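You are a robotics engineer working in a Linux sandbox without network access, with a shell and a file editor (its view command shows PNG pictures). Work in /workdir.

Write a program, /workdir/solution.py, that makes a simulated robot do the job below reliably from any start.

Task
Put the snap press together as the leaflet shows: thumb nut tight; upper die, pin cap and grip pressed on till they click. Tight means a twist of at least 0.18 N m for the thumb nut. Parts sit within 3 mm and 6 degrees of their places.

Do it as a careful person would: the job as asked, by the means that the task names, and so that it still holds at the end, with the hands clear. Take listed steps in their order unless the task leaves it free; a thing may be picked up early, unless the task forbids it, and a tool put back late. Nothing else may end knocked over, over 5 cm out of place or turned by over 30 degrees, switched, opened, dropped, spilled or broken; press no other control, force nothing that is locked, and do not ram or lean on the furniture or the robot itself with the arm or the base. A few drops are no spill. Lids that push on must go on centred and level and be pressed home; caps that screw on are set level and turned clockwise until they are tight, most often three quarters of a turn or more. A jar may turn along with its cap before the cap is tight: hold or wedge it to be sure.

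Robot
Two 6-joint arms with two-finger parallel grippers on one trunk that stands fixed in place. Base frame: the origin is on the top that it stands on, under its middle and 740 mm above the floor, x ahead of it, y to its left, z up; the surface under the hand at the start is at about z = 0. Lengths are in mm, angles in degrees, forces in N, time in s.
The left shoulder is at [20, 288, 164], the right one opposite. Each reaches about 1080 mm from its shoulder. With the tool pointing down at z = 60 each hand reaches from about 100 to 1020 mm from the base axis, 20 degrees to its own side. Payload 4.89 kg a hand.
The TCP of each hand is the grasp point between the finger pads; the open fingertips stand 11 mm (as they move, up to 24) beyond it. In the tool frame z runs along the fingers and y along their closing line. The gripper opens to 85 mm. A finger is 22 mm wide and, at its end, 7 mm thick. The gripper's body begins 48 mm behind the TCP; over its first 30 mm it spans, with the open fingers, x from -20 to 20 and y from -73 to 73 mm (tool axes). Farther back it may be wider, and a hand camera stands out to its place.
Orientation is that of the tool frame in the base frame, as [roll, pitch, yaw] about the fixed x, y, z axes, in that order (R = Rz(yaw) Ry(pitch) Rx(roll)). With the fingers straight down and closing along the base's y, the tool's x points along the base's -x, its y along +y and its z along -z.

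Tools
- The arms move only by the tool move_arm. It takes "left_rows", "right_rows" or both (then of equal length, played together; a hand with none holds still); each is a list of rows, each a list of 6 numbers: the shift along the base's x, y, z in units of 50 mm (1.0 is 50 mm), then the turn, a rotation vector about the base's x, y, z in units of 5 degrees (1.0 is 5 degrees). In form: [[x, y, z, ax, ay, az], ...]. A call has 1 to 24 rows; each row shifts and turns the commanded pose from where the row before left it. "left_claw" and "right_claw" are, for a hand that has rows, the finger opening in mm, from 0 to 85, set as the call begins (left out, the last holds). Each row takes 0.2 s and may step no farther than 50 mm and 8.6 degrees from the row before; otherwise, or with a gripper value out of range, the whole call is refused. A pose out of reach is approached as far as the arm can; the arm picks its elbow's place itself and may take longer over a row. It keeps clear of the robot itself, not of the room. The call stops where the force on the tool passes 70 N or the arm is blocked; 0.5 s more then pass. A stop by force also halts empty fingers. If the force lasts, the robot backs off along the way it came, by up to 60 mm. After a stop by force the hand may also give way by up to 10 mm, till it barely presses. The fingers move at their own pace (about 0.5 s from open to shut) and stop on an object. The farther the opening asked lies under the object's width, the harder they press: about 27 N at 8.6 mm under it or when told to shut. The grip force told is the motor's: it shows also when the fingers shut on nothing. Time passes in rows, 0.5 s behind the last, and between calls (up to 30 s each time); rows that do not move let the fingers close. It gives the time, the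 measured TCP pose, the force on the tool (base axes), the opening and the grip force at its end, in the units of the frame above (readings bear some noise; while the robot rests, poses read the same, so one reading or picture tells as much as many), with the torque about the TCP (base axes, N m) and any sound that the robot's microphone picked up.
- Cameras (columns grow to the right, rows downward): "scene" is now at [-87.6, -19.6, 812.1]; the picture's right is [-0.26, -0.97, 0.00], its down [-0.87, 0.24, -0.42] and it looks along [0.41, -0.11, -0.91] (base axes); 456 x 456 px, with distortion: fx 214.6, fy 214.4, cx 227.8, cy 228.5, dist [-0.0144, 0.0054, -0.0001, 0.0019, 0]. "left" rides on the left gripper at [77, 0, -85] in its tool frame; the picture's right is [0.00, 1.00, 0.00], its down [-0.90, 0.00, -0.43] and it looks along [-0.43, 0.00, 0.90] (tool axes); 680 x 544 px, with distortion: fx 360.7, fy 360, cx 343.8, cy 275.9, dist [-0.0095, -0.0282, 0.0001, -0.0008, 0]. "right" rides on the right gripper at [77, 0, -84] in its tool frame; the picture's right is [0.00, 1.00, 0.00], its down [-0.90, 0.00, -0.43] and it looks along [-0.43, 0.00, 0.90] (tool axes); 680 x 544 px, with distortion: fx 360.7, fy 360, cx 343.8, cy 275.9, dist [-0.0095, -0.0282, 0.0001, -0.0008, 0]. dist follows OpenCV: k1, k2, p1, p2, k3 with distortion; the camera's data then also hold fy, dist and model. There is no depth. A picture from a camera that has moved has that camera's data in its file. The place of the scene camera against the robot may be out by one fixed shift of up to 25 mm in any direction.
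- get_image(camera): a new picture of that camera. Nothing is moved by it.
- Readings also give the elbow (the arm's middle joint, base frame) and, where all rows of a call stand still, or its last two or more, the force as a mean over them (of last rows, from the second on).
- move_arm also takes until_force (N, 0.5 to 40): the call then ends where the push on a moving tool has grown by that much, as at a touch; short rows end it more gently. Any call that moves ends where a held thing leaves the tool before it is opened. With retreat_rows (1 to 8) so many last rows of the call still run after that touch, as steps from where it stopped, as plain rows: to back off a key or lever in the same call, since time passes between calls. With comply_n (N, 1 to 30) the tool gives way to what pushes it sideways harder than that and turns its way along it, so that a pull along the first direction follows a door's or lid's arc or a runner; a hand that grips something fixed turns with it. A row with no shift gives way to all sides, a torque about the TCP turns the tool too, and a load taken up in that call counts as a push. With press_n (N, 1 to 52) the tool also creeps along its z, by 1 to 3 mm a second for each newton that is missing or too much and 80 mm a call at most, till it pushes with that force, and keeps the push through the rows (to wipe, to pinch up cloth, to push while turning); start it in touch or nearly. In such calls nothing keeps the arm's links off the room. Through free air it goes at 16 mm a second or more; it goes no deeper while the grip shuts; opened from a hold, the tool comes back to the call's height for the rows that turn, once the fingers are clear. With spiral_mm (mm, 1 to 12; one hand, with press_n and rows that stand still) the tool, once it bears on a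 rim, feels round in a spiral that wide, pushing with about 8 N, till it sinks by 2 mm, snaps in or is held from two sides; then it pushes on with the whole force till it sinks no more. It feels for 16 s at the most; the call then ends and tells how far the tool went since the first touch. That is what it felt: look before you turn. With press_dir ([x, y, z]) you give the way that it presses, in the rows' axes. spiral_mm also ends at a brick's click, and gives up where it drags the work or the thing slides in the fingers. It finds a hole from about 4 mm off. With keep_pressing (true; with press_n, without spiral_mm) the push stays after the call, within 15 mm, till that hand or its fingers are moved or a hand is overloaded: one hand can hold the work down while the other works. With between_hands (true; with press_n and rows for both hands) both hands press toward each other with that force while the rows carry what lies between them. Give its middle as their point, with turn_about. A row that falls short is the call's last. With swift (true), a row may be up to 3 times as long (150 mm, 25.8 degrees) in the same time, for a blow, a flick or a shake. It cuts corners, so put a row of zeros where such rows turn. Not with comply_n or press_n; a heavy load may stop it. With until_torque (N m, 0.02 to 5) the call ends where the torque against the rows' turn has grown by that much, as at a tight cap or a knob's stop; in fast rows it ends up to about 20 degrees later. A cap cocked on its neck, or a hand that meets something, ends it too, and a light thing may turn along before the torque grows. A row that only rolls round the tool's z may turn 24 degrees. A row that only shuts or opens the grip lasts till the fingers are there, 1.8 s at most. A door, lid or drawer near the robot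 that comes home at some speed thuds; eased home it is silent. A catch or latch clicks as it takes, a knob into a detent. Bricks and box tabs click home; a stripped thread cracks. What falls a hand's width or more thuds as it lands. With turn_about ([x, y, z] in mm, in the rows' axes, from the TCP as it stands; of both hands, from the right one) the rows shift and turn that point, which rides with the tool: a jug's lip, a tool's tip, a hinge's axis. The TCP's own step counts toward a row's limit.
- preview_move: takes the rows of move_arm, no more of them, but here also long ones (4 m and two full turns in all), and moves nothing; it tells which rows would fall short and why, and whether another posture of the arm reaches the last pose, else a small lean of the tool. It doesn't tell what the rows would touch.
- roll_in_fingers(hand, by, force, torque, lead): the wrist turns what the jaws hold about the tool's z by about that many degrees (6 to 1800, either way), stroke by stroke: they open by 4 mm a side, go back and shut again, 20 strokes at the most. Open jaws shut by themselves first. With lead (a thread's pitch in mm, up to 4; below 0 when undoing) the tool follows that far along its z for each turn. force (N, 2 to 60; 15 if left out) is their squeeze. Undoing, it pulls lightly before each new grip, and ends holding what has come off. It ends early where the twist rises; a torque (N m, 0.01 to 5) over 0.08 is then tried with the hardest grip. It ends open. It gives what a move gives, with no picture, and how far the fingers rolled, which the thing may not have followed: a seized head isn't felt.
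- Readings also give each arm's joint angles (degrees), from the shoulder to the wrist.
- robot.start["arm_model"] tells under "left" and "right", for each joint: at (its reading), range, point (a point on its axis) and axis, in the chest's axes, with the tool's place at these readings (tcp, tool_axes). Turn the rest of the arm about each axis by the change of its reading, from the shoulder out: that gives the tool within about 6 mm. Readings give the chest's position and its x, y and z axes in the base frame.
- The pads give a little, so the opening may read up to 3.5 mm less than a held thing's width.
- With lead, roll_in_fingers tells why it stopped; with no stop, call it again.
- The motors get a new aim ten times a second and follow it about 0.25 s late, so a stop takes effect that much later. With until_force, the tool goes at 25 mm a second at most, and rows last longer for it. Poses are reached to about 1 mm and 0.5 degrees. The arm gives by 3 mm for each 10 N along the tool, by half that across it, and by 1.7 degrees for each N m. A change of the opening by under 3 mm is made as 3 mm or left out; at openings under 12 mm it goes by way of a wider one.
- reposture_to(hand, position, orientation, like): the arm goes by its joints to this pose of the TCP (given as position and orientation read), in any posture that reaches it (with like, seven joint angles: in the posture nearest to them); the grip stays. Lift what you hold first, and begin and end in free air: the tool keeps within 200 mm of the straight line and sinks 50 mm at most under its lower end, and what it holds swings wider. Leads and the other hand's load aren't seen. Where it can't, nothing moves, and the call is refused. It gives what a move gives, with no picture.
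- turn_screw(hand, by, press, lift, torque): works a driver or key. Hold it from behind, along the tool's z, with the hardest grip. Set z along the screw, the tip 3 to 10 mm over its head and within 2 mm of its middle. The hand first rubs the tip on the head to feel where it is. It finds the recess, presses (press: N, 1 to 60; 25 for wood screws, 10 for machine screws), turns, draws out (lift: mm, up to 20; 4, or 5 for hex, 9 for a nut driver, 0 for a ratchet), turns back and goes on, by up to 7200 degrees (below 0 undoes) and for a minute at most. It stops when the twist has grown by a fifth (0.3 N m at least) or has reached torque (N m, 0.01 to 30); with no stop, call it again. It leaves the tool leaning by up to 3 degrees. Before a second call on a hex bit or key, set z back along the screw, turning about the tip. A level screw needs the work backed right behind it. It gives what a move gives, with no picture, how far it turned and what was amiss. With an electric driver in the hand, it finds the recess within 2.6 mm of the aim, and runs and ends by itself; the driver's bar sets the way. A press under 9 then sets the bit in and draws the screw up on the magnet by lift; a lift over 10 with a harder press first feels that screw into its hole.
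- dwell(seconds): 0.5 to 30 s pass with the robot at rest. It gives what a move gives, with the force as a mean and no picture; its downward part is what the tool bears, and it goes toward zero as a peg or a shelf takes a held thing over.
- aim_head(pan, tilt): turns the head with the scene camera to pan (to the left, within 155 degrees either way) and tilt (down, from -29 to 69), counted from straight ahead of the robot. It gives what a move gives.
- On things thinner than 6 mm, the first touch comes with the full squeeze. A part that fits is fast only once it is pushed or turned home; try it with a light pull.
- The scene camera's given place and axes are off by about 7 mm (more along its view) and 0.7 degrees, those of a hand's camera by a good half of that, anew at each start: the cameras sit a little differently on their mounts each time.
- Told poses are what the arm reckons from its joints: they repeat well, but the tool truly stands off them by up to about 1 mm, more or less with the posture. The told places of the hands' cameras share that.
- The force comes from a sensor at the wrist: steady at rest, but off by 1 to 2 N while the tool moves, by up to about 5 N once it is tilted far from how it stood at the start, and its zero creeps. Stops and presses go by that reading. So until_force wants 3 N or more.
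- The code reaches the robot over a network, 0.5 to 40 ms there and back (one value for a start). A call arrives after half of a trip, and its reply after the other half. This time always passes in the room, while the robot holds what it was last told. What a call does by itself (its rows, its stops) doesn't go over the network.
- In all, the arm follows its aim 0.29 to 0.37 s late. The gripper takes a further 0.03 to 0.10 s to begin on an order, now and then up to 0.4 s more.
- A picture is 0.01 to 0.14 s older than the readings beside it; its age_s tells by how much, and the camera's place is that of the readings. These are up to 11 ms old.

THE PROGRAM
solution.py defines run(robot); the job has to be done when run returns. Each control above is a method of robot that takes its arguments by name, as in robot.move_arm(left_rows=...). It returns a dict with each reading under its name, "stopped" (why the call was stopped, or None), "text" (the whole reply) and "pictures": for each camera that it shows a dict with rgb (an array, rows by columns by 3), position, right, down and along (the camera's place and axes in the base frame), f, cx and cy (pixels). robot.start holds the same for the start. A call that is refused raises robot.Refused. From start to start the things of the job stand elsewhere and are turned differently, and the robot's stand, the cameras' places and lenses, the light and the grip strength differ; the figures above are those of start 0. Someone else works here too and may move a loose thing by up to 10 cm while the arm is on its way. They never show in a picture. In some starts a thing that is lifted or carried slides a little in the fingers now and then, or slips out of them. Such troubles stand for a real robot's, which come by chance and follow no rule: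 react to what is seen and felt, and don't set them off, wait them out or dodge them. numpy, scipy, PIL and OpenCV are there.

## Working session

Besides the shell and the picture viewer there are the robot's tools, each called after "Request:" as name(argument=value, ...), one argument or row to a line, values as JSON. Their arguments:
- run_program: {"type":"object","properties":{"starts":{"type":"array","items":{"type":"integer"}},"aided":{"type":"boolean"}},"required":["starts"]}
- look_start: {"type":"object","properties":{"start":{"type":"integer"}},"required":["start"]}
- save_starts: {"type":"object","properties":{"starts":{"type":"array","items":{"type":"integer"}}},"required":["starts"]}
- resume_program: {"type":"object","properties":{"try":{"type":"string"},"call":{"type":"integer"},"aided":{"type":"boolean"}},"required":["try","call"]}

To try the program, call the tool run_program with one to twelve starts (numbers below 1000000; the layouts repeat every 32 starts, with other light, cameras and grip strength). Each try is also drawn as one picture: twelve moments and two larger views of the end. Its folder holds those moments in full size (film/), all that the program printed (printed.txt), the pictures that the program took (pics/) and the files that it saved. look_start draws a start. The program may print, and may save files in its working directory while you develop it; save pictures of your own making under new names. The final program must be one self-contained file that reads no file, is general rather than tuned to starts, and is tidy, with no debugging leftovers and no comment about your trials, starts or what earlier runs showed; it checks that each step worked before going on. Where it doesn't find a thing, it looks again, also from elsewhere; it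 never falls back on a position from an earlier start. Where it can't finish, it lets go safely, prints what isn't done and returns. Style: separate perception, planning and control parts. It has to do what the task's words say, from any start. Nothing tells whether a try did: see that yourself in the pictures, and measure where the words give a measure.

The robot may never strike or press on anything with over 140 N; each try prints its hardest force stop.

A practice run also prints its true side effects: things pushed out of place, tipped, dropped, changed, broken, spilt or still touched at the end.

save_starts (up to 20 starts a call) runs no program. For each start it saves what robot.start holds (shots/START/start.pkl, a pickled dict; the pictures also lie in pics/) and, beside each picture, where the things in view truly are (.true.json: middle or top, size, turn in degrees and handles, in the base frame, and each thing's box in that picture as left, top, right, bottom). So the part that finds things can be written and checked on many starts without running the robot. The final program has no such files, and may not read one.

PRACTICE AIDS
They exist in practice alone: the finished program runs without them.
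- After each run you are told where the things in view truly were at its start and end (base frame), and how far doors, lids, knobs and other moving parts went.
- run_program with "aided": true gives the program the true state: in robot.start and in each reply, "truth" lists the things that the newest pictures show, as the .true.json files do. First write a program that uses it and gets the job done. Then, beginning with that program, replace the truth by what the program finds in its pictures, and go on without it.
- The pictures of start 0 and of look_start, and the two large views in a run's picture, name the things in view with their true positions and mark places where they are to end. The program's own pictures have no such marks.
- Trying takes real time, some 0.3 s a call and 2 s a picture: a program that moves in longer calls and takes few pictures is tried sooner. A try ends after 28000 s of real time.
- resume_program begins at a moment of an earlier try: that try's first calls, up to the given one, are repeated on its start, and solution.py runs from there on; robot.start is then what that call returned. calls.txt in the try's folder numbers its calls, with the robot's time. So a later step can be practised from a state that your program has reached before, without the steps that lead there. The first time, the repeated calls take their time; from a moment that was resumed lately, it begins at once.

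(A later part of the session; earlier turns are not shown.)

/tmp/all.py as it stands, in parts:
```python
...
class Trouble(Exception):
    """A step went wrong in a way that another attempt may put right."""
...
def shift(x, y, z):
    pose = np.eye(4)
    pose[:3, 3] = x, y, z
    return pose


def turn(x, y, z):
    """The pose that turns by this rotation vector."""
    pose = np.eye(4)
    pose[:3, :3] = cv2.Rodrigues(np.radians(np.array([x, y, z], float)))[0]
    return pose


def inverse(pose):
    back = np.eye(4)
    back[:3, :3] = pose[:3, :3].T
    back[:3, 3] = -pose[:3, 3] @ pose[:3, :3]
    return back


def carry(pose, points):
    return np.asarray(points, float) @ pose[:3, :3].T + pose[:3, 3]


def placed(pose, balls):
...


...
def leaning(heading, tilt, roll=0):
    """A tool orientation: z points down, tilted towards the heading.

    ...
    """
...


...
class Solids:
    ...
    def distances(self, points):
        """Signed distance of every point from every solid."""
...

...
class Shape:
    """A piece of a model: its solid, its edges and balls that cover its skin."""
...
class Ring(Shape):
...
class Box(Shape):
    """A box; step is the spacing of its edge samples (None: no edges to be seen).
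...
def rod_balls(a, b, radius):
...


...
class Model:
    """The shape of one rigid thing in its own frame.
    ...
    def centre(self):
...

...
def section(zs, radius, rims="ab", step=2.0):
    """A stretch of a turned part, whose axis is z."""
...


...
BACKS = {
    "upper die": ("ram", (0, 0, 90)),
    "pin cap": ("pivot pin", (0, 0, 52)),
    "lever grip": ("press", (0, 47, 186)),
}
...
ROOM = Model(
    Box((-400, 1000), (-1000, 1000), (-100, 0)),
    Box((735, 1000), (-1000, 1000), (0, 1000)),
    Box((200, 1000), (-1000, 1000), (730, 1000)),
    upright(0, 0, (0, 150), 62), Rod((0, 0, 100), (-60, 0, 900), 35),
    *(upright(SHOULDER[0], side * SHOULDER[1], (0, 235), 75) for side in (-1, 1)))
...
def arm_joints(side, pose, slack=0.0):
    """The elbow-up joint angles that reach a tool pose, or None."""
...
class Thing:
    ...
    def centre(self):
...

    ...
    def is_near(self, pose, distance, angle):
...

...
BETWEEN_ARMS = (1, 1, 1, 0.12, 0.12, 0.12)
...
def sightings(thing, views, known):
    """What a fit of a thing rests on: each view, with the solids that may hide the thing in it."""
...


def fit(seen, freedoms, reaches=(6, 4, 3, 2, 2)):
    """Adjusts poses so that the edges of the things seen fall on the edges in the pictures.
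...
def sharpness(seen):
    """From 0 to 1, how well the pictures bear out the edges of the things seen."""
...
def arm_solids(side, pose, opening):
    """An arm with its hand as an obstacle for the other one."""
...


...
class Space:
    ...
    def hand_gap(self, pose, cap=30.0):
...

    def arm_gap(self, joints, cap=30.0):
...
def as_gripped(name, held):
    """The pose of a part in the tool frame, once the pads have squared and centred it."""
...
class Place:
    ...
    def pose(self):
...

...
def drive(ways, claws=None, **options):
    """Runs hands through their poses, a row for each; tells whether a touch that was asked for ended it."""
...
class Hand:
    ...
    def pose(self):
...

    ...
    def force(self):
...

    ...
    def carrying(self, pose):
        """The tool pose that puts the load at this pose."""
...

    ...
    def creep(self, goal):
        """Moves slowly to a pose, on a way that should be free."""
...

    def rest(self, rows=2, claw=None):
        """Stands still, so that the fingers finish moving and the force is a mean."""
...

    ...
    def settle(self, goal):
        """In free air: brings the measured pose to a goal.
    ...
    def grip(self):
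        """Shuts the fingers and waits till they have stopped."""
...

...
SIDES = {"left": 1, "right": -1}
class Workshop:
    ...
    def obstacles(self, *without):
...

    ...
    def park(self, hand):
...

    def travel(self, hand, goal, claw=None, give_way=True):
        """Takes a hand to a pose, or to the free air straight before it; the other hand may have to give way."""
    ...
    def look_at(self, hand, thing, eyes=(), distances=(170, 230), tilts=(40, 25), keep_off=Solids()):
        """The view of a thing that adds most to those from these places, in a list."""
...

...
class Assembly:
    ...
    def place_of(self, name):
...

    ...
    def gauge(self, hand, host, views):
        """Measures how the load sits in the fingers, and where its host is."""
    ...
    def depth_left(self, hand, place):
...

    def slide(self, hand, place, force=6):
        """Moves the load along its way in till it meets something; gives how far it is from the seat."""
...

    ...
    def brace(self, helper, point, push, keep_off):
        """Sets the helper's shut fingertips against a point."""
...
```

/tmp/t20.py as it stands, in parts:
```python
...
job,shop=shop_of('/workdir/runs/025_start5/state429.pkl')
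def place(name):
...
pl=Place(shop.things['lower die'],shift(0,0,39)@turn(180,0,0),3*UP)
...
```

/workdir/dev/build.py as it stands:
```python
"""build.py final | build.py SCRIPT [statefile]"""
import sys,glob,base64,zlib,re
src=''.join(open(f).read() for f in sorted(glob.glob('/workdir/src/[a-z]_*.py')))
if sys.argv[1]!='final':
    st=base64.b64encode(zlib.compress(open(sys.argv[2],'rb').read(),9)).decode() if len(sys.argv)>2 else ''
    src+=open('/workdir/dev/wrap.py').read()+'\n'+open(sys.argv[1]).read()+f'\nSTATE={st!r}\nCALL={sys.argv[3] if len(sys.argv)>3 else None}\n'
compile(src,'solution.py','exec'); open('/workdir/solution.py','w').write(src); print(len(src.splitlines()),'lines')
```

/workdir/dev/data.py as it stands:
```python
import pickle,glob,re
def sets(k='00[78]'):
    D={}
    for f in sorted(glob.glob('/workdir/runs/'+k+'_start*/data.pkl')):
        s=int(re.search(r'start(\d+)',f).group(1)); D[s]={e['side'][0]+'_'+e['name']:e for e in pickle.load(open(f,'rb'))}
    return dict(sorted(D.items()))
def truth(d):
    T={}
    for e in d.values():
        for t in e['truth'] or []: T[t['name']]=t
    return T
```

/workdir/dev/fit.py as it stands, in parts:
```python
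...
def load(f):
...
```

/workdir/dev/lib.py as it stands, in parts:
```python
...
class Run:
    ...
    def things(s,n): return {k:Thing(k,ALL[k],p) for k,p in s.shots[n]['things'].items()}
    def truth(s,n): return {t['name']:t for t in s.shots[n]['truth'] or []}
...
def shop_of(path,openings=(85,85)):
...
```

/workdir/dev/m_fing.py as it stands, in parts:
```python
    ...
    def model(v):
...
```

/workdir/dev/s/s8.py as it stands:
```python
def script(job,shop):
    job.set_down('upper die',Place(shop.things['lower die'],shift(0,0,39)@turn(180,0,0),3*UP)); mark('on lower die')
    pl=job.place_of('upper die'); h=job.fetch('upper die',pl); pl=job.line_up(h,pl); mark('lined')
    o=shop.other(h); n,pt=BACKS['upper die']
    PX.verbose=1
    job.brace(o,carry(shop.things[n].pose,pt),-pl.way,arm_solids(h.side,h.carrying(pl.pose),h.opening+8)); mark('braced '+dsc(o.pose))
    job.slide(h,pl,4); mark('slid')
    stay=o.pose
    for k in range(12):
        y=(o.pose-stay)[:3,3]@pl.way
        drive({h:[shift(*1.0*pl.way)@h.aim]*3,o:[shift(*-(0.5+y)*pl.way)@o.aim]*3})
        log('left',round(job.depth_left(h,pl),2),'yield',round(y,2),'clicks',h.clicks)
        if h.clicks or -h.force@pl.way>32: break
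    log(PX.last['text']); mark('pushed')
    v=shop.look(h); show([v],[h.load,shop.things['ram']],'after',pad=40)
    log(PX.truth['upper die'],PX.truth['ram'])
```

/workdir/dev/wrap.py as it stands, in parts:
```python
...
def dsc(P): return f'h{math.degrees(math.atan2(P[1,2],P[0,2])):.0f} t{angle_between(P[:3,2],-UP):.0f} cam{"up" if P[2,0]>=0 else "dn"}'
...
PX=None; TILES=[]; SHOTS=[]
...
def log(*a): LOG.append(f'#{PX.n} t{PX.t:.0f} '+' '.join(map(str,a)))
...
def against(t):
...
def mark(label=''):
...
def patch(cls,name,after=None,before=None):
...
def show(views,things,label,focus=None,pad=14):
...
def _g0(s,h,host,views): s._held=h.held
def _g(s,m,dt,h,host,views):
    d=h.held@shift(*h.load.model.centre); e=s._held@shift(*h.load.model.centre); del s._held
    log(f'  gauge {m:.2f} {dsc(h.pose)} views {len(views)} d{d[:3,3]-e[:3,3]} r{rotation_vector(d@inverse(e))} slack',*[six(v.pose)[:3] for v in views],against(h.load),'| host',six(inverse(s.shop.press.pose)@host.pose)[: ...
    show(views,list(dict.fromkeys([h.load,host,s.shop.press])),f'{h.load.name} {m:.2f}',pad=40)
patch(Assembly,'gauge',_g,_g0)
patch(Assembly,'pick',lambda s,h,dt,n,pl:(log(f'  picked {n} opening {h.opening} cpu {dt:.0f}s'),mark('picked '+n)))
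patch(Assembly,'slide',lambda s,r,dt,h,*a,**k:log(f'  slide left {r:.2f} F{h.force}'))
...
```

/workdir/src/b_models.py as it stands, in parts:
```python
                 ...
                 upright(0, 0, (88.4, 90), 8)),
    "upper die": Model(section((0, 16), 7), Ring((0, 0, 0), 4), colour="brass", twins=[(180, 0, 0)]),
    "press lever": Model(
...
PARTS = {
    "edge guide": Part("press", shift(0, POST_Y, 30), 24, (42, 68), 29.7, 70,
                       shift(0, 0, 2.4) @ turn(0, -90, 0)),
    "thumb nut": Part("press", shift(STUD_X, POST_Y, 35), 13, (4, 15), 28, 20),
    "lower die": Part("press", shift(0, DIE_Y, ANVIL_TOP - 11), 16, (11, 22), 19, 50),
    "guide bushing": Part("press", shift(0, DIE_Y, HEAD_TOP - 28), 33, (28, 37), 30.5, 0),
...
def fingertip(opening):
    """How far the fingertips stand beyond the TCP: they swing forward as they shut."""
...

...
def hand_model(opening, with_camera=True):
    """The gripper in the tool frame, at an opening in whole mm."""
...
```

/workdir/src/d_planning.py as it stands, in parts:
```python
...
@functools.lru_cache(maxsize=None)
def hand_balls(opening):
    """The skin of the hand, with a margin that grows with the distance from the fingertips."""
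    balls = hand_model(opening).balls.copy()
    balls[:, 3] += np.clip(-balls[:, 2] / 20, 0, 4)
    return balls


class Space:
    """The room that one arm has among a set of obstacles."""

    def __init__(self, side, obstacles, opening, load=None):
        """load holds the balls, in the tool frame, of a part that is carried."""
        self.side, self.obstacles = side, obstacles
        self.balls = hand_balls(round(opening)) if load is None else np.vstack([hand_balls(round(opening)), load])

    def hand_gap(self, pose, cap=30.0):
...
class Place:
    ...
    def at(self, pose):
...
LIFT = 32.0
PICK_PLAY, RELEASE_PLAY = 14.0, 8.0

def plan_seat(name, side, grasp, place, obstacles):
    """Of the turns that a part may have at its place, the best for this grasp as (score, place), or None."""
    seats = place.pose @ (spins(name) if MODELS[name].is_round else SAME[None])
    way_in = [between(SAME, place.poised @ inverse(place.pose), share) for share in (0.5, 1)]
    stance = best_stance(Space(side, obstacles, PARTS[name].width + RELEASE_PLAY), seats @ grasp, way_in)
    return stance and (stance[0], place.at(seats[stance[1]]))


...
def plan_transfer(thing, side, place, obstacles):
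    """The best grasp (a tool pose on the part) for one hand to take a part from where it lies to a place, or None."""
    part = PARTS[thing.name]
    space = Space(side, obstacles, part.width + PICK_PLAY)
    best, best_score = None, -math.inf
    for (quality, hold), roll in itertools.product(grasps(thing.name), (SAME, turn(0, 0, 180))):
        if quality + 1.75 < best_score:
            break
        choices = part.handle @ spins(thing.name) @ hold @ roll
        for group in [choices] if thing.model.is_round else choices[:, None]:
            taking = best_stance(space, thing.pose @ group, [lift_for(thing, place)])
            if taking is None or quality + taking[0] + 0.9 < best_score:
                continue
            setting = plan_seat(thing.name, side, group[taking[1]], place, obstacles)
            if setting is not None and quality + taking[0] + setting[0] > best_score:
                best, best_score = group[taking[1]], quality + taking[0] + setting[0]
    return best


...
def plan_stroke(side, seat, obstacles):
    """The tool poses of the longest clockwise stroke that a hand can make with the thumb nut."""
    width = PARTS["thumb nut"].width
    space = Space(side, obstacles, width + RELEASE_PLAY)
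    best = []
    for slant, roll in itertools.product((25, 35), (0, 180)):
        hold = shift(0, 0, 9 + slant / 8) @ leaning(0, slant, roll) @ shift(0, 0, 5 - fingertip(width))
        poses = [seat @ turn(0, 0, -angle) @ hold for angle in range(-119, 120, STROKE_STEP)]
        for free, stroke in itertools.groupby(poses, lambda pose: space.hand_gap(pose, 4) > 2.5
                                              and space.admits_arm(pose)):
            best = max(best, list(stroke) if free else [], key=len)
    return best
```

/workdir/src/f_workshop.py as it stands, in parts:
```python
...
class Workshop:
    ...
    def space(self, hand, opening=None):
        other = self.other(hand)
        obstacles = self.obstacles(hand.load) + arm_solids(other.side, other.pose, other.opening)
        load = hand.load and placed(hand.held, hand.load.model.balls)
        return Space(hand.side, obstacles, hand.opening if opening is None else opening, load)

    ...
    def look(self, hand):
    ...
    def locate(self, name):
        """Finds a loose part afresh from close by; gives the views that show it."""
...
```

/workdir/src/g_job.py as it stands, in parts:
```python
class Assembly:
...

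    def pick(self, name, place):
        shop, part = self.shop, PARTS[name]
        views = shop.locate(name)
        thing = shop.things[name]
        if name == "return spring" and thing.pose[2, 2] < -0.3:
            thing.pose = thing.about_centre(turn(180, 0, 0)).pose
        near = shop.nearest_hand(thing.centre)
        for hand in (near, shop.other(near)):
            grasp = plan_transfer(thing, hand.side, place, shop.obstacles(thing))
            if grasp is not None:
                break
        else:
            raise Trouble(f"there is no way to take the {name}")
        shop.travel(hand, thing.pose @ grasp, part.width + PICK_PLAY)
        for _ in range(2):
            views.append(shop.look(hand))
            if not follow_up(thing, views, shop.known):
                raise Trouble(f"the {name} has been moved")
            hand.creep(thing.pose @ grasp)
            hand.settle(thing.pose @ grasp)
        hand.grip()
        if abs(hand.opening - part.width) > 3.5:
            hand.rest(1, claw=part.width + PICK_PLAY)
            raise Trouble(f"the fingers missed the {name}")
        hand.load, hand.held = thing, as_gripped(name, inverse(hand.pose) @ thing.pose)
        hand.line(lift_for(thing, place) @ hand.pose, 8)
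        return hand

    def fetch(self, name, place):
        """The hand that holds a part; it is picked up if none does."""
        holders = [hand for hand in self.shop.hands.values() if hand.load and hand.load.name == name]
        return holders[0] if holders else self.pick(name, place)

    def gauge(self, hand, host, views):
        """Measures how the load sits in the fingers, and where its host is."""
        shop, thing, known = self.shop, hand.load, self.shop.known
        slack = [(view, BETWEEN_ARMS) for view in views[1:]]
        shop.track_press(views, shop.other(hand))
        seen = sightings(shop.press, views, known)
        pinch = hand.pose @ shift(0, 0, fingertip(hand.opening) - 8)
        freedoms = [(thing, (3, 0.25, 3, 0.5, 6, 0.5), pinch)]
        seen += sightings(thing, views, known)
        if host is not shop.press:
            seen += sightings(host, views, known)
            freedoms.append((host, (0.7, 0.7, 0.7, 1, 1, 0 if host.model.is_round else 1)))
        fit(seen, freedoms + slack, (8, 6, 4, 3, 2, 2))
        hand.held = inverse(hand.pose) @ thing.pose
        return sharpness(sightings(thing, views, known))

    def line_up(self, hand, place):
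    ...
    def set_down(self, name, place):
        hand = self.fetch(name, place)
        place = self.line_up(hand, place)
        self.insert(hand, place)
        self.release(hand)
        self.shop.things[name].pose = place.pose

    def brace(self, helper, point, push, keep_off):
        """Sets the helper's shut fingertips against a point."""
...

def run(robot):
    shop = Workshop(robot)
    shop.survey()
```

View /tmp/o.png

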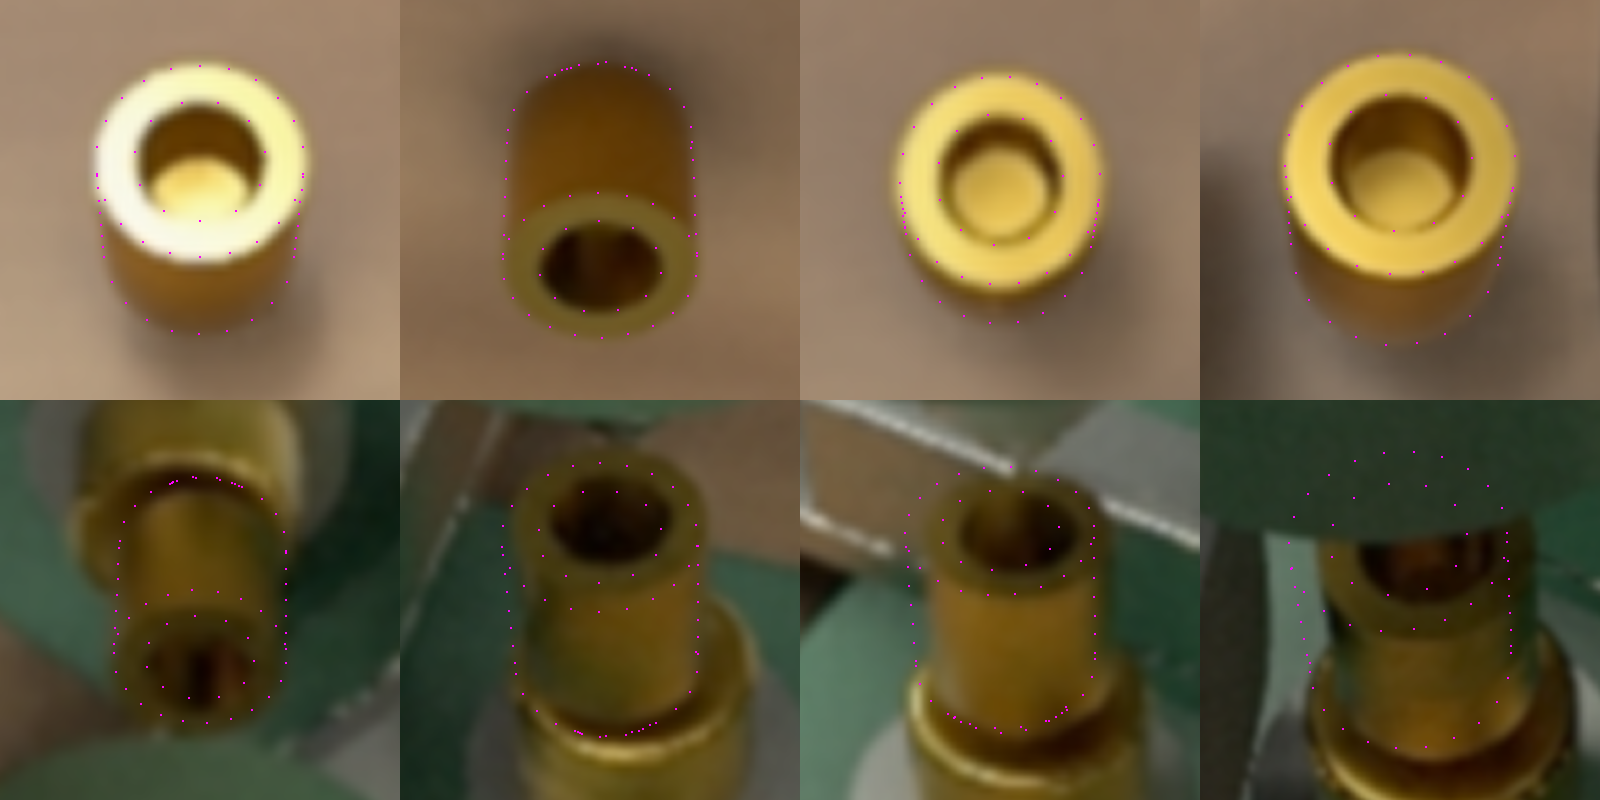

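```bash
cd /workdir && python3 - <<'E'
p='src/b_models.py'; s=open(p).read()
s=s.replace('''Model(section((0, 16), 7), Ring((0, 0, 0), 4), colour="brass", twins=[(180, 0, 0)]),''','''Model(section((0, 14), 6.95), section((14, 16), (6.95, 5.4), "b"), Ring((0, 0, 0), 4.2),
                       colour="brass", twins=[(180, 0, 0)]),''')
open(p,'w').write(s)

p='src/d_planning.py'; s=open(p).read()
s=s.replace('''def hand_balls(opening):
    """The skin of the hand, with a margin that grows with the distance from the fingertips."""
    balls = hand_model(opening).balls.copy()
    balls[:, 3] += np.clip(-balls[:, 2] / 20, 0, 4)
    return balls
''','''def hand_balls(opening, play=0):
    """The skin of the hand, with a margin that grows with the distance from the fingertips.

    With play, it takes in the fingers both at the opening and so much wider.
    """
    balls = hand_model(opening + play).balls.copy()
    if play:
        pads = Box((-11, 11), (-opening / 2, opening / 2), (-10, fingertip(opening)), grid=opening).corners
        balls = np.vstack([balls] + [rod_balls(a, b, 3) * (1, 1, 1, 0) for a, b in itertools.combinations(pads, 2)
                                     if a[1] == b[1] and (a[0] == b[0] or a[2] == b[2] > 0)])
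    balls[:, 3] += np.clip(-balls[:, 2] / 20, 0, 4)
    return balls
''')
s=s.replace('''        pads = Box((-11, 11), (-opening / 2, opening / 2), (-10, fingertip(opening)), grid=opening).corners
        balls = np.vstack([balls] + [rod_balls(a, b, 3) * (1, 1, 1, 0) for a, b in itertools.combinations(pads, 2)
                                     if a[1] == b[1] and (a[0] == b[0] or a[2] == b[2] > 0)])
''','''        balls = np.vstack([balls] + [Box((-11, 11), (y, y), (0, fingertip(opening)), grid=4.5).balls
                                     for y in (-opening / 2, opening / 2)])
''')
s=s.replace('''    def __init__(self, side, obstacles, opening, load=None):
        """load holds the balls, in the tool frame, of a part that is carried."""
        self.side, self.obstacles = side, obstacles
        self.balls = hand_balls(round(opening)) if load is None else np.vstack([hand_balls(round(opening)), load])
''','''    def __init__(self, side, obstacles, opening, play=0, load=Shape.balls):
        """load holds the balls, in the tool frame, of a part that is carried."""
        self.side, self.obstacles = side, obstacles
        self.balls = np.vstack([hand_balls(round(opening), play), load])
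''')
s=s.replace("PICK_PLAY, RELEASE_PLAY = 14.0, 8.0","PICK_PLAY, RELEASE_PLAY = 14, 8")
s=s.replace("PARTS[name].width + RELEASE_PLAY), seats","PARTS[name].width, RELEASE_PLAY), seats")
s=s.replace("Space(side, obstacles, part.width + PICK_PLAY)","Space(side, obstacles, part.width, PICK_PLAY)")
s=s.replace("Space(side, obstacles, width + RELEASE_PLAY)","Space(side, obstacles, width, RELEASE_PLAY)")
open(p,'w').write(s)

p='src/f_workshop.py'; s=open(p).read()
s=s.replace('''        load = hand.load and placed(hand.held, hand.load.model.balls)
        return Space(hand.side, obstacles, hand.opening if opening is None else opening, load)''','''        load = placed(hand.held, hand.load.model.balls) if hand.load else Shape.balls
        return Space(hand.side, obstacles, hand.opening if opening is None else opening, load=load)''')
open(p,'w').write(s)

p='src/g_job.py'; s=open(p).read()
s=s.replace('''    def pick(self, name, place):
        shop, part = self.shop, PARTS[name]
        views = shop.locate(name)
''','''    def pick(self, name, place, views):
        shop, part = self.shop, PARTS[name]
''')
s=s.replace('''    def fetch(self, name, place):
        """The hand that holds a part; it is picked up if none does."""''','''    def fetch(self, name, place, views=()):
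        """The hand that holds a part; if none does it is picked up, as these views or new ones show it."""''')
s=s.replace("self.pick(name, place)","self.pick(name, place, list(views) or self.shop.locate(name))")
s=s.replace('''        hand.held = inverse(hand.pose) @ thing.pose
        return sharpness(sightings(thing, views, known))
''','''        if sharpness(sightings(thing, views, known)) > 0.3:
            hand.held = inverse(hand.pose) @ thing.pose
''')
s=s.replace('''        self.shop.things[name].pose = place.pose

''','''        return self.inspect(name, place)

    def inspect(self, name, place):
        """Makes sure that a part which was let go sits at its place; gives views of it."""
        shop, thing = self.shop, self.shop.things[name]
        thing.pose = place.pose
        views = [shop.look(hand) for hand in shop.hands.values()]
        seen = sightings(thing, views, shop.known)
        fit(seen + sightings(shop.press, views, shop.known),
            [(thing, (1, 1, 1, 1.5, 1.5, 0 if thing.model.is_round else 1.5))] + [(view, BETWEEN_ARMS) for view in views],
            (6, 4, 3, 2))
        if sharpness(seen) < 0.25 or not thing.is_near(place.pose, 2.5, 5):
            views = shop.locate(name)
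            if not shop.things[name].is_near(place.pose, 3, 6):
                raise Trouble(f"the {name} doesn't sit at its place")
        return views

''')
open(p,'w').write(s)
p='dev/wrap.py'; s=open(p).read()
s=s.replace("lambda s,h,dt,n,pl:(log","lambda s,h,dt,n,pl,v:(log")
s=s.replace("def _g(s,m,dt,h,host,views):\n","def _g(s,m,dt,h,host,views):\n    m=sharpness(sightings(h.load,views,s.shop.known))\n")
s=s.replace("def run(robot):",'''def _in(s,views,dt,name,pl):
    t=s.shop.things[name]; m=[round(float(sharpness(sightings(t,V,s.shop.known))),2) for V in [views]+[[v] for v in views]]
    log(f'  inspect {m} off {t.centre-t.at(pl.pose).centre}',against(t)); show(views,[t],f'insp {m[0]}',pad=25)
patch(Assembly,'inspect',_in)
def run(robot):''')
open(p,'w').write(s)
p='dev/s/s8.py'; s=open(p).read()
s=s.replace("    job.set_down(","    V=job.set_down(").replace("job.fetch('upper die',pl)","job.fetch('upper die',pl,V)")
open(p,'w').write(s)
E
OMP_NUM_THREADS=1 python3 /tmp/t20.py;python3 dev/build.py dev/s/s8.py runs/025_start5/state429.pkl
```

```text
upper die left [15.74  9.09 -6.89] h153 t60 camup h120 t60 camup [np.float64(1.7), np.float64(3.1), np.float64(4.9)] 3.7
upper die right None 3.5796005725860596
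upper die left None 6.867094039916992
upper die right None 6.115480899810791
press lever left [  0.   -53.5   15.99] h1 t0 camup h29 t0 camdn [np.float64(12.4), np.float64(4.1), np.float64(26.9)] 0.2
press lever right [  0.   -53.5   15.99] h1 t0 camup h29 t0 camdn [np.float64(12.4), np.float64(4.1), np.float64(26.9)] 0.0
pivot pin left [12.92  4.7  65.54] h-158 t60 camup h-0 t30 camdn [np.float64(23.1), np.float64(2.3), np.float64(30.0)] 12.3
pivot pin right [10.53 -8.84 65.54] h142 t60 camup h-0 t30 camdn [np.float64(23.1), np.float64(2.3), np.float64(30.0)] 8.9
pin cap left [-3.14 -0.55 26.81] h130 t7 camup h-172 t84 camdn [np.float64(3.0), np.float64(3.6), np.float64(14.2)] 0.8
   brace ('h-0 t40 camdn', array([276.34,  59.74, 193.66]), array([ 0.,  1., -0.])) 0.1
pin cap right [-8.13 -1.43 25.9 ] h130 t37 camdn h172 t51 camup [np.float64(1.6), np.float64(2.6), np.float64(12.8)] 0.6
   brace ('h-0 t55 camdn', array([273.7 ,  59.73, 187.68]), array([ 0.,  1., -0.])) 0.1
lever grip left [-17.93  -3.16  34.  ] h-92 t11 camup h-131 t32 camup [np.float64(2.3), np.float64(10.7), np.float64(30.0)] 1.4
   brace False 0.2
lever grip right [-17.93  -3.16  34.  ] h-92 t11 camup h-113 t27 camup [np.float64(2.3), np.float64(10.7), np.float64(30.0)] 1.3
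   brace ('h-104 t100 camup', array([330.57, 105.89, 172.93]), array([-0.71,  0.3 ,  0.64])) 0.1
2108 lines
```

```bash
cd /workdir && cat > /tmp/t21.py <<'E'
exec(open('/workdir/dev/lib.py').read())
job,shop=shop_of('/workdir/runs/025_start5/state429.pkl')
t=shop.things['upper die']; part=PARTS[t.name]; t.pose=shop.things['lower die'].pose@shift(0,0,39)@turn(180,0,0)
ob=shop.obstacles(t); seat=shop.things['ram'].pose@part.seat
def who(S,P):
    B=placed(P,S.balls); best=None
    for n,s in [(k,x.solids) for k,x in shop.things.items() if x is not t]+[('room',ROOM.solids),('clutter',shop.clutter)]:
        d=(s.distances(B[:,:3])-B[:,3]).min(0); k=d.argmin()
        if best is None or d[k]<best[0]: best=(round(d[k],1),n,S.balls[k,:3].round())
    return best
for side in SIDES:
 S1=Space(side,ob,14,14); S2=Space(side,ob,14,8)
 for tilt in (70,75,80,85,90):
  for head in (60,90,120,150):
    best=None
    for h in np.arange(62,74,1.):
      for r in (2,5):
        P=shift(*t.centre[:2],h)@leaning(head,tilt)@shift(0,0,r-24)
        j=arm_joints(side,P)
        if j is None: continue
        g=min(S1.hand_gap(P),S2.hand_gap(shift(0,0,15)@P))
        if best is None or g>best[0]: best=(round(g,1),h,r,round(S1.arm_gap(j),1),P)
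    if best: print(side,tilt,head,best[:4],who(S1,best[4]),who(S2,shift(0,0,15)@best[4]))
E
OMP_NUM_THREADS=1 python3 /tmp/t21.py | sed 's/np.float64//g'
```

```text
left 70 60 ((0.1), (67.0), 2, (-5.5)) ((1.0), 'lower die', array([-11.,   7.,  24.])) ((0.1), 'ram', array([ 7., -7., 20.]))
left 70 90 ((-0.1), (68.0), 5, (30.0)) ((1.0), 'lower die', array([-11.,   7.,  24.])) ((-0.1), 'ram', array([11.,  7., 16.]))
left 70 120 ((-0.2), (65.0), 2, (23.1)) ((-0.1), 'lower die', array([-11.,   7.,  24.])) ((-0.2), 'ram', array([ 7.,  7., 20.]))
left 70 150 ((-0.3), (68.0), 5, (-32.0)) ((1.0), 'lower die', array([-11.,   7.,  24.])) ((-0.3), 'ram', array([ 7.,  7., 16.]))
left 75 60 ((0.1), (67.0), 2, (-4.4)) ((0.9), 'lower die', array([-11.,   7.,  24.])) ((0.1), 'ram', array([11., -7., 20.]))
left 75 90 ((-0.1), (69.0), 5, (23.5)) ((2.1), 'lower die', array([-11.,   7.,  24.])) ((-0.1), 'ram', array([11.,  7., 16.]))
left 75 120 ((-0.2), (65.0), 2, (6.0)) ((-0.2), 'lower die', array([-11.,   7.,  24.])) ((-0.2), 'ram', array([ 7.,  7., 20.]))
left 75 150 ((-7.2), (73.0), 5, (-46.0)) ((-7.2), 'clutter', array([   0.,    0., -150.])) ((-2.5), 'press', array([11., -7.,  4.]))
left 80 60 ((0.2), (68.0), 5, (-2.1)) ((1.4), 'lower die', array([-11.,   7.,  24.])) ((0.2), 'ram', array([11., -7., 16.]))
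left 80 90 ((0.1), (67.0), 5, (10.8)) ((0.4), 'lower die', array([-11.,   7.,  24.])) ((0.1), 'ram', array([11.,  7., 16.]))
left 80 120 ((-0.1), (67.0), 5, (-8.7)) ((0.4), 'lower die', array([-11.,   7.,  24.])) ((-0.1), 'ram', array([11.,  7., 16.]))
left 80 150 ((-21.1), (73.0), 5, (-53.1)) ((-21.1), 'clutter', array([   0.,    0., -150.])) ((-7.6), 'clutter', array([   0.,    0., -150.]))
left 85 60 ((0.2), (72.0), 2, (-5.5)) ((0.4), 'pivot pin', array([   0.,    0., -150.])) ((0.2), 'ram', array([11., -7., 20.]))
left 85 90 ((0.1), (67.0), 2, (2.4)) ((0.9), 'lower die', array([-11.,   7.,  24.])) ((0.1), 'ram', array([11.,  7., 20.]))
left 85 120 ((-0.1), (66.0), 2, (-26.8)) ((-0.1), 'lower die', array([-11.,   7.,  24.])) ((-0.1), 'ram', array([11.,  7., 20.]))
left 85 150 ((-31.8), (73.0), 5, (-55.9)) ((-31.8), 'clutter', array([   0.,    0., -150.])) ((-21.5), 'clutter', array([   0.,    0., -150.]))
left 90 60 ((-6.0), (73.0), 5, (-12.7)) ((-6.0), 'pivot pin', array([   0.,    0., -150.])) ((0.1), 'ram', array([11., -7., 20.]))
left 90 90 ((0.1), (73.0), 2, (-8.4)) ((1.9), 'ram', array([11.,  7., 24.])) ((0.1), 'ram', array([ 2.,  7., 24.]))
left 90 120 ((-6.8), (73.0), 5, (-38.3)) ((-6.8), 'press lever', array([   0.,    0., -150.])) ((-0.2), 'ram', array([11.,  7., 20.]))
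left 90 150 ((-32.8), (62.0), 5, (-56.8)) ((-32.8), 'clutter', array([   0.,    0., -150.])) ((-32.8), 'clutter', array([   0.,    0., -150.]))
right 70 90 ((-0.1), (68.0), 5, (-6.2)) ((1.0), 'lower die', array([-11.,   7.,  24.])) ((-0.1), 'ram', array([11.,  7., 16.]))
right 70 120 ((-0.2), (65.0), 2, (30.0)) ((-0.1), 'lower die', array([-11.,   7.,  24.])) ((-0.2), 'ram', array([ 7.,  7., 20.]))
right 70 150 ((-0.3), (68.0), 5, (-32.0)) ((1.0), 'lower die', array([-11.,   7.,  24.])) ((-0.3), 'ram', array([ 7.,  7., 16.]))
right 75 90 ((-0.1), (69.0), 5, (-29.5)) ((2.1), 'lower die', array([-11.,   7.,  24.])) ((-0.1), 'ram', array([11.,  7., 16.]))
right 75 120 ((-0.2), (65.0), 2, (26.9)) ((-0.2), 'lower die', array([-11.,   7.,  24.])) ((-0.2), 'ram', array([ 7.,  7., 20.]))
right 75 150 ((-7.2), (73.0), 5, (-46.0)) ((-7.2), 'clutter', array([   0.,    0., -150.])) ((-2.5), 'press', array([11., -7.,  4.]))
right 80 120 ((-0.1), (67.0), 5, (12.8)) ((0.4), 'lower die', array([-11.,   7.,  24.])) ((-0.1), 'ram', array([11.,  7., 16.]))
right 80 150 ((-21.1), (73.0), 5, (-53.1)) ((-21.1), 'clutter', array([   0.,    0., -150.])) ((-7.6), 'clutter', array([   0.,    0., -150.]))
right 85 120 ((-0.1), (66.0), 2, (-3.7)) ((-0.1), 'lower die', array([-11.,   7.,  24.])) ((-0.1), 'ram', array([11.,  7., 20.]))
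right 85 150 ((-31.8), (73.0), 5, (-55.9)) ((-31.8), 'clutter', array([   0.,    0., -150.])) ((-21.5), 'clutter', array([   0.,    0., -150.]))
right 90 120 ((-6.8), (73.0), 5, (-17.4)) ((-6.8), 'press lever', array([   0.,    0., -150.])) ((-0.2), 'ram', array([11.,  7., 20.]))
right 90 150 ((-32.8), (62.0), 5, (-56.8)) ((-32.8), 'clutter', array([   0.,    0., -150.])) ((-32.8), 'clutter', array([   0.,    0., -150.]))
```

```bash
cd /workdir && cat > dev/s/s9.py <<'E'
def script(job,shop):
    global plan_transfer, plan_seat
    t=shop.things['upper die']; t.pose=shift(329.7,-4.2,71)@turn(180,0,0)
    P=shift(*t.centre[:2],68)@leaning(120,75)@shift(0,0,3-24)
    h=shop.hands['right']; o=shop.hands['left']; shop.park(o)
    PX.verbose=1
    # the ram's shaft
    shop.travel(h,P,28); h.creep(P); v=shop.look(h); show([v],[t,shop.press],'a',pad=40)
    Q=shift(0,0,15)@P; h.creep(Q); h.settle(Q); h.grip(); log('shaft',h.opening); h.rest(1,claw=28)
    h.creep(P); h.settle(P); h.grip(); log('die',h.opening)
    h.load,h.held=t,as_gripped(t.name,inverse(h.pose)@t.pose)
    pl=job.place_of('upper die'); pl=pl.at(shift(*pl.pose[:3,3])@turn(180,0,0))
    h.creep(h.carrying(pl.poised))
    at_seat=arm_solids(h.side,h.carrying(pl.pose),22)
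    views=[shop.look(h)]+shop.look_at(o,t,[t.centre+h.pose[:3,:3]@w for w in((1,0,0),(1,0,1),(0,0,1),(1,0,-1))],(170,210,260),(75,60),at_seat)
    job.gauge(h,pl.host,views); h.settle(h.carrying(pl.poised)); mark('lined')
    n,pt=BACKS['upper die']
    job.brace(o,carry(shop.things[n].pose,pt),-pl.way,at_seat); mark('braced '+dsc(o.pose))
    job.slide(h,pl,4); mark('slid')
    stay=o.pose
    for k in range(14):
        y=(o.pose-stay)[:3,3]@pl.way
        drive({h:[shift(*1.0*pl.way)@h.aim]*3,o:[shift(*-(0.5+y)*pl.way)@o.aim]*3})
        log('left',round(job.depth_left(h,pl),2),'yield',round(y,2),'clicks',h.clicks)
        if h.clicks or -h.force@pl.way>32: break
    log(PX.last['text']); mark('pushed')
    v=shop.look(h); show([v],[h.load,shop.things['ram']],'after',pad=40)
    log(PX.truth.get('upper die'),PX.truth['ram'])
E
python3 dev/build.py dev/s/s9.py runs/026_start5/state464.pkl; sed -n '462,466p' runs/026_start5/calls.txt
```

```text
2120 lines
462 839.2 s move_arm
463 840.2 s move_arm
464 842.3 s move_arm
465 845.8 s move_arm
466 846.6 s move_arm
```

Request:
resume_program(
  try="026_start5",
  call=464,
  aided=true,
)

```text
start 5: the program ran to its end; ended at 913 s after 46 calls; force stops 0; side effects: sp is still touched; sp ram is still touched; sp punch is still touched; picture: runs/027_start5/film.png
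truly, at the start (base frame, mm): lower die middle [388.0, 224.0, 31.0], turned 93.0 degrees; edge guide middle [357.0, -256.0, 29.0], turned 2.0 degrees; guide bushing middle [257.0, 258.0, 27.0], turned 147.0 degrees; return spring middle [301.0, 205.0, 21.0], turned 13.0 degrees; ram middle [383.0, 314.0, 53.0], turned 93.0 degrees; press lever middle [431.0, -233.0, 40.0], turned -88.0 degrees; pivot pin middle [275.0, -183.0, 34.0], turned 92.0 degrees; thumb nut middle [216.0, 399.0, 8.0], turned 38.0 degrees; upper die middle [268.0, 218.0, 16.0], turned 93.0 degrees; pin cap middle [313.0, -258.0, 15.0], turned 156.0 degrees; lever grip middle [316.0, -399.0, 12.0], turned 115.0 degrees; press leaflet middle [585.0, -240.0, 133.0], turned -90.0 degrees; small neck band middle [500.0, 347.0, 2.0], its own corners [[465.0, 268.0, 1.0], [531.0, 267.0, 1.0], [534.0, 268.0, 2.0], [468.0, 268.0, 3.0]], 56% lying open; lever board middle [357.0, -251.0, 15.0], turned -88.0 degrees; press frame middle [330.0, 30.0, 98.0], turned -90.0 degrees; small parts board middle [325.0, 266.0, 15.0], turned -87.0 degrees
truly, at the end (base frame, mm): lower die middle [330.0, -5.0, 44.0], turned 50.0 degrees; edge guide middle [325.0, 36.0, 41.0], turned -90.0 degrees; guide bushing middle [330.0, -5.0, 121.0], turned 113.0 degrees; return spring middle [330.0, -6.0, 147.0], turned -15.0 degrees; ram middle [331.0, -6.0, 125.0], turned 51.0 degrees; press lever middle [432.0, -231.0, 40.0], turned -88.0 degrees; pivot pin middle [275.0, -183.0, 34.0], turned 93.0 degrees; thumb nut middle [260.0, 35.0, 42.0], turned -142.0 degrees; upper die middle [331.0, -4.0, 77.0], turned 51.0 degrees; pin cap middle [315.0, -257.0, 15.0], turned 157.0 degrees; press frame middle [330.0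, 30.0, 98.0], turned -90.0 degrees; lever board middle [358.0, -249.0, 15.0], turned -87.0 degrees; small parts board middle [325.0, 266.0, 15.0], turned -87.0 degrees; press leaflet middle [585.0, -240.0, 133.0], turned -90.0 degrees; small neck band middle [500.0, 347.0, 2.0], its own corners [[465.0, 268.0, 1.0], [531.0, 267.0, 1.0], [534.0, 268.0, 2.0], [468.0, 268.0, 3.0]], 56% lying open
```

```bash
cd /workdir && cut -c1-260 runs/027*/log.txt
```

```text
#467 t855    [move_arm] {'right_claw': 28.0} r:p[ 341.3 -115.2  109.4] F[-2.6 -1.   1.3] T[-0.09 -0.28 -0.32] o27.6 g0.0 stop= 
#468 t856    [move_arm] {'right_claw': 28.0} r:p[339.8 -80.5 102.8] F[-1.3 -1.2  1.9] T[-0.16 -0.25 -0.17] o27.6 g0.1 stop= 
#469 t859    [move_arm] {'until_force': 8} r:p[339.1 -21.8  74.7] F[-1.5 -0.6  2.9] T[-0.31 -0.32 -0.18] o27.6 g0.0 stop= 
#470 t860    [move_arm] {} r:p[339.2 -21.9  74.8] F[-2.2 -0.4  2.9] T[-0.31 -0.36 -0.24] o27.6 g0.0 stop= 
#472 t862    [move_arm] {'until_force': 8} r:p[339.1 -22.1  89.5] F[-1.8 -0.4  1.4] T[-0.13 -0.22 -0.2 ] o27.6 g0.0 stop= 
#473 t863    [move_arm] {} r:p[340.4 -21.8  88.2] F[-1.1 -0.9  2.3] T[-0.22 -0.27 -0.15] o27.6 g0.1 stop= 
#474 t864    [move_arm] {'right_claw': 0.0} r:p[340.5 -21.4  88.2] F[-1.6 -0.7  1.7] T[-0.16 -0.23 -0.19] o13.9 g44.1 stop= 
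#474 t864 shaft 13.9
#475 t865    [move_arm] {'right_claw': 28.0} r:p[340.5 -21.4  88.2] F[-2.  -0.5  1.8] T[-0.18 -0.26 -0.22] o27.6 g0.0 stop= 
#476 t866    [move_arm] {'until_force': 8} r:p[340.6 -21.5  73.2] F[-1.7 -0.5  1.3] T[-0.12 -0.21 -0.18] o27.6 g0.1 stop= 
#477 t868    [move_arm] {} r:p[340.7 -21.5  73.2] F[-2.4 -0.7  2.1] T[-0.21 -0.31 -0.29] o27.6 g0.1 stop= 
#478 t869    [move_arm] {} r:p[339.9 -21.4  73.9] F[-1.6  0.   1.8] T[-0.2  -0.25 -0.13] o27.6 g0.1 stop= 
#479 t871    [move_arm] {} r:p[339.7 -22.2  73.9] F[-1.6 -0.9  2.1] T[-0.2  -0.28 -0.21] o27.6 g0.0 stop= 
#480 t872    [move_arm] {'right_claw': 0.0} r:p[339.7 -22.3  73.8] F[-1.3 -1.   1.9] T[-0.17 -0.24 -0.17] o13.7 g43.2 stop= 
#480 t872 die 13.7
#481 t873    [move_arm] {'until_force': 8} r:p[339.8 -23.3  78.3] F[-2.8 -0.3  1. ] T[-0.12 -0.25 -0.31] o13.7 g44.4 stop= 
#482 t874    [move_arm] {} r:p[339.7 -23.3  78.3] F[-2.5  0.   0.9] T[-0.12 -0.22 -0.25] o13.7 g44.0 stop= 
#484 t880    [move_arm] {'left_claw': 85.0} l:p[298.1 -13.8 146.9] F[ 0.4  1.7 -1.5] T[-0.13 -0.1  -0.28] o85.2 g0.1 stop= 
#485 t880    [move_arm] {} l:p[298.2 -13.7 146.9] F[ 0.3  1.9 -1.4] T[-0.14 -0.1  -0.29] o85.2 g0.1 stop= 
#486 t880   press [0.59, 0.56] [331.9   30.31  -0.08   0.     0.01  -0.03] [330.0, 30.0, 98.0]
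#486 t880   gauge 0.43 h120 t75 camup views 2 d[ 0.92  0.   -0.17] r[-0.   -0.1  -0.01] slack [0. 0. 0.] [-0.74  0.42  0.89] upper die c[329.45  -5.34  68.43] ax[-0. -0. -1.] err[ 0.45 -0.34  0.43] tilt 180 | host [  0.32 -35.08  80.24]
#487 t882    [move_arm] {} r:p[343.  -22.2  78.5] F[-1.9 -0.5  1.4] T[-0.17 -0.23 -0.19] o13.7 g43.9 stop= 
#488 t884    [move_arm] {} r:p[342.9 -23.3  78.5] F[-2.2 -0.2  1.5] T[-0.18 -0.25 -0.22] o13.7 g43.5 stop= 
#489 t885    [move_arm] {} r:p[342.8 -22.8  78.3] F[-1.5 -0.1  1.4] T[-0.16 -0.22 -0.13] o13.7 g43.7 stop= 
#489 t885 == state lined
#490 t886    [move_arm] {} l:p[289.  -15.9 146.9] F[ 0.7  2.3 -1.6] T[-0.16 -0.07 -0.33] o85.2 g0.1 stop= 
#491 t890    [move_arm] {'left_claw': 0.0} l:p[333.3  -5.1 220.9] F[-0.6  0.1  0.3] T[-0.02 -0.09  0.01] o0.0 g35.7 stop= 
#492 t892    [move_arm] {'until_force': 8} l:p[333.2  -4.8 201. ] F[ 0.2 -0.1  0.6] T[0.01 0.01 0.02] o0.0 g34.9 stop= 
#493 t894    [move_arm] {'until_force': 3} l:p[333.2  -5.1 193.8] F[0.  0.1 1.2] T[0.   0.   0.02] o0.0 g35.5 stop=stopped in row 7 (left hand): ASKED 
#493 t894 == state braced h-180 t0 camup
#494 t895    [move_arm] {'until_force': 4} r:p[342.7 -22.8  80.3] F[-2.2 -0.2  1.4] T[-0.17 -0.24 -0.2 ] o13.7 g43.8 stop=stopped in row 3 (right hand): ASKED 
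#494 t895   slide left 7.54 F[-2.2 -0.2  1.4]
#494 t895 == state slid
#495 t896    [move_arm] {} l:p[333.2  -4.9 194.6] F[-0.4  0.2  3.3] T[ 0.   -0.04  0.01] o0.0 g35.8 r:p[342.5 -23.   80.8] F[-3.3 -1.2 -0.8] T[-0.17 -0.26 -0.2 ] o13.7 g44.1 stop= 
#495 t896 left 7.04 yield 0.0 clicks 0
#496 t897    [move_arm] {} l:p[333.3  -4.9 194.6] F[-0.1  0.4  3.4] T[-0.04 -0.04  0.02] o0.0 g35.4 r:p[342.4 -23.1  81.6] F[-2.8 -1.  -2.4] T[-0.23 -0.3  -0.18] o13.7 g43.7 stop= 
#496 t897 left 6.28 yield 0.0 clicks 0
#497 t899    [move_arm] {} l:p[333.6  -5.  195.1] F[-0.1  0.7  6.6] T[0.03 0.01 0.01] o0.0 g35.3 r:p[342.5 -23.1  82.1] F[-2.3 -0.9 -5.8] T[-0.35 -0.37 -0.22] o13.7 g43.9 stop= 
#497 t899 left 5.82 yield 0.0 clicks 0
#498 t900    [move_arm] {} l:p[333.6  -5.2 195.4] F[-0.3  0.8  7.6] T[0.04 0.   0.01] o0.0 g35.6 r:p[342.5 -23.   82.6] F[-3.5 -2.  -7.2] T[-0.4 -0.4 -0.1] o13.7 g43.7 stop= 
#498 t900 left 5.35 yield 0.5 clicks 0
#499 t901    [move_arm] {} l:p[334.4  -5.3 195.6] F[-0.3  1.6 13.6] T[0.13 0.03 0.  ] o0.0 g35.6 r:p[342.3 -23.3  83. ] F[ -1.9  -1.7 -13. ] T[-0.43 -0.41 -0.18] o13.7 g43.6 stop= 
#499 t901 left 5.02 yield 0.8 clicks 0
#500 t902    [move_arm] {} l:p[334.2  -5.5 195.5] F[-0.4  1.9 17. ] T[0.16 0.06 0.  ] o0.0 g35.2 r:p[342.4 -23.1  83. ] F[ -3.8  -1.7 -16.7] T[-0.43 -0.45 -0.16] o13.7 g43.7 stop= 
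#500 t902 left 5.06 yield 1.01 clicks 0
#501 t904    [move_arm] {} l:p[334.3  -5.3 195.7] F[ 0.5  2.1 20.4] T[ 0.19  0.08 -0.01] o0.0 g34.1 r:p[342.2 -23.   83.4] F[ -2.4  -1.8 -20.9] T[-0.46 -0.45 -0.07] o13.7 g43.7 stop= 
#501 t904 left 4.73 yield 0.91 clicks 0
#502 t905    [move_arm] {} l:p[334.2  -5.7 195.7] F[ 0.1  1.8 21.4] T[ 0.19  0.1  -0.01] o0.0 g33.7 r:p[342.3 -22.9  84.3] F[ -2.4  -2.4 -20.7] T[-0.52 -0.46 -0.1 ] o13.9 g43.8 stop= 
#502 t905 left 3.87 yield 1.11 clicks 0
#503 t906    [move_arm] {} l:p[334.3  -5.2 194.2] F[-0.6  3.8 24.6] T[ 0.23  0.12 -0.01] o0.0 g34.2 r:p[342.2 -22.4  87.3] F[ -6.2  -2.  -11.4] T[-0.32 -0.4  -0.14] o13.9 g43.8 stop= 
#503 t906 left 0.69 yield 1.11 clicks 0
#504 t907    [move_arm] {} l:p[334.4  -5.2 194.2] F[-0.4  3.8 24.7] T[ 0.27  0.11 -0.02] o0.0 g33.7 r:p[342.1 -22.4  87.8] F[ -5.7  -2.6 -15.7] T[-0.37 -0.45 -0.18] o13.9 g43.8 stop= 
#504 t907 left 0.23 yield -0.39 clicks 0
#505 t909    [move_arm] {} l:p[334.5  -5.2 194.2] F[ 0.   3.8 24.3] T[ 0.25  0.11 -0.01] o0.0 g33.9 r:p[342.  -22.4  88. ] F[ -5.   -2.8 -17.7] T[-0.37 -0.45 -0.16] o13.9 g43.1 stop= 
#505 t909 left 0.07 yield -0.39 clicks 0
#506 t910    [move_arm] {} l:p[334.7  -5.3 194.2] F[ 0.4  3.4 24.2] T[ 0.23  0.09 -0.01] o0.0 g33.8 r:p[342.  -22.6  88.4] F[ -3.9  -2.2 -22.6] T[-0.44 -0.48 -0.13] o13.9 g44.2 stop= 
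#506 t910 left -0.26 yield -0.39 clicks 0
#507 t911    [move_arm] {} l:p[334.8  -5.4 194.2] F[ 1.   2.8 24.2] T[0.24 0.11 0.  ] o0.0 g34.3 r:p[341.9 -22.7  89.2] F[ -3.8  -2.8 -23.6] T[-0.5  -0.55 -0.11] o13.9 g44.4 stop= 
#507 t911 left -1.03 yield -0.39 clicks 0
#508 t912    [move_arm] {} l:p[334.8  -5.5 194.2] F[ 1.1  2.7 24.1] T[ 0.24  0.11 -0.01] o0.0 g34.4 r:p[341.8 -22.9  89.8] F[ -3.7  -2.1 -24.5] T[-0.61 -0.6  -0.1 ] o13.9 g43.8 stop= 
#508 t912 left -1.63 yield -0.39 clicks 0
#508 t912 t: 912.5
left_position: [334.8, -5.5, 194.2]
left_orientation: [179.8, 0.0, 135.2]
left_contact_force: [1.1, 2.7, 24.1]
left_mean force: [1.17, 2.67, 24.22]
left_wrist_torque: [0.24, 0.11, -0.01]
left_opening: 0.0
left_grip_force: 34.4
left_joint angles: [41.9, 3.7, 0.0, 109.1, 112.8, 90.2, -2.9]
left_elbow: [76.0, 397.1, 587.9]
right_position: [341.8, -22.9, 89.8]
right_orientation: [179.4, -74.6, 121.2]
right_contact_force: [-3.7, -2.1, -24.5]
right_mean force: [-3.78, -2.03, -24.8]
right_wrist_torque: [-0.61, -0.6, -0.1]
right_opening: 13.9
right_grip_force: 43.8
right_joint angles: [8.6, 20.7, 0.0, 125.9, 93.0, 26.6, 33.3]
right_elbow: [207.0, -391.2, 562.1]
left joints allow a turn about the tool's z of: [170.0, -170.0]
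right joints allow a turn about the tool's z of: [140.0, -200.0]
chest position: [0.1, -0.1, 164.1]
chest axes: [[1.0, 0.0, 0.0], [0.0, 1.0, 0.0], [0.0, 0.0, 1.0]]
#508 t912 == state pushed
#509 t913    [move_arm] {} r:p[341.8 -22.9  89.8] F[ -3.5  -2.  -25.1] T[-0.54 -0.56 -0.08] o13.9 g43.4 stop= 
#510 t913 {'name': 'upper die', 'centre': [331.0, -4.0, 77.0], 'size': [14.0, 14.0, 16.0], 'yaw': 51.0, 'tilt': 179, 'foot_top_z': [69.0, 85.0]} {'name': 'ram', 'centre': [331.0, -6.0, 125.0], 'size': [25.0, 25.0, 90.0], 'yaw': 51.0, 'tilt': 178, 'foot_top_z':
#510 t913 end
```

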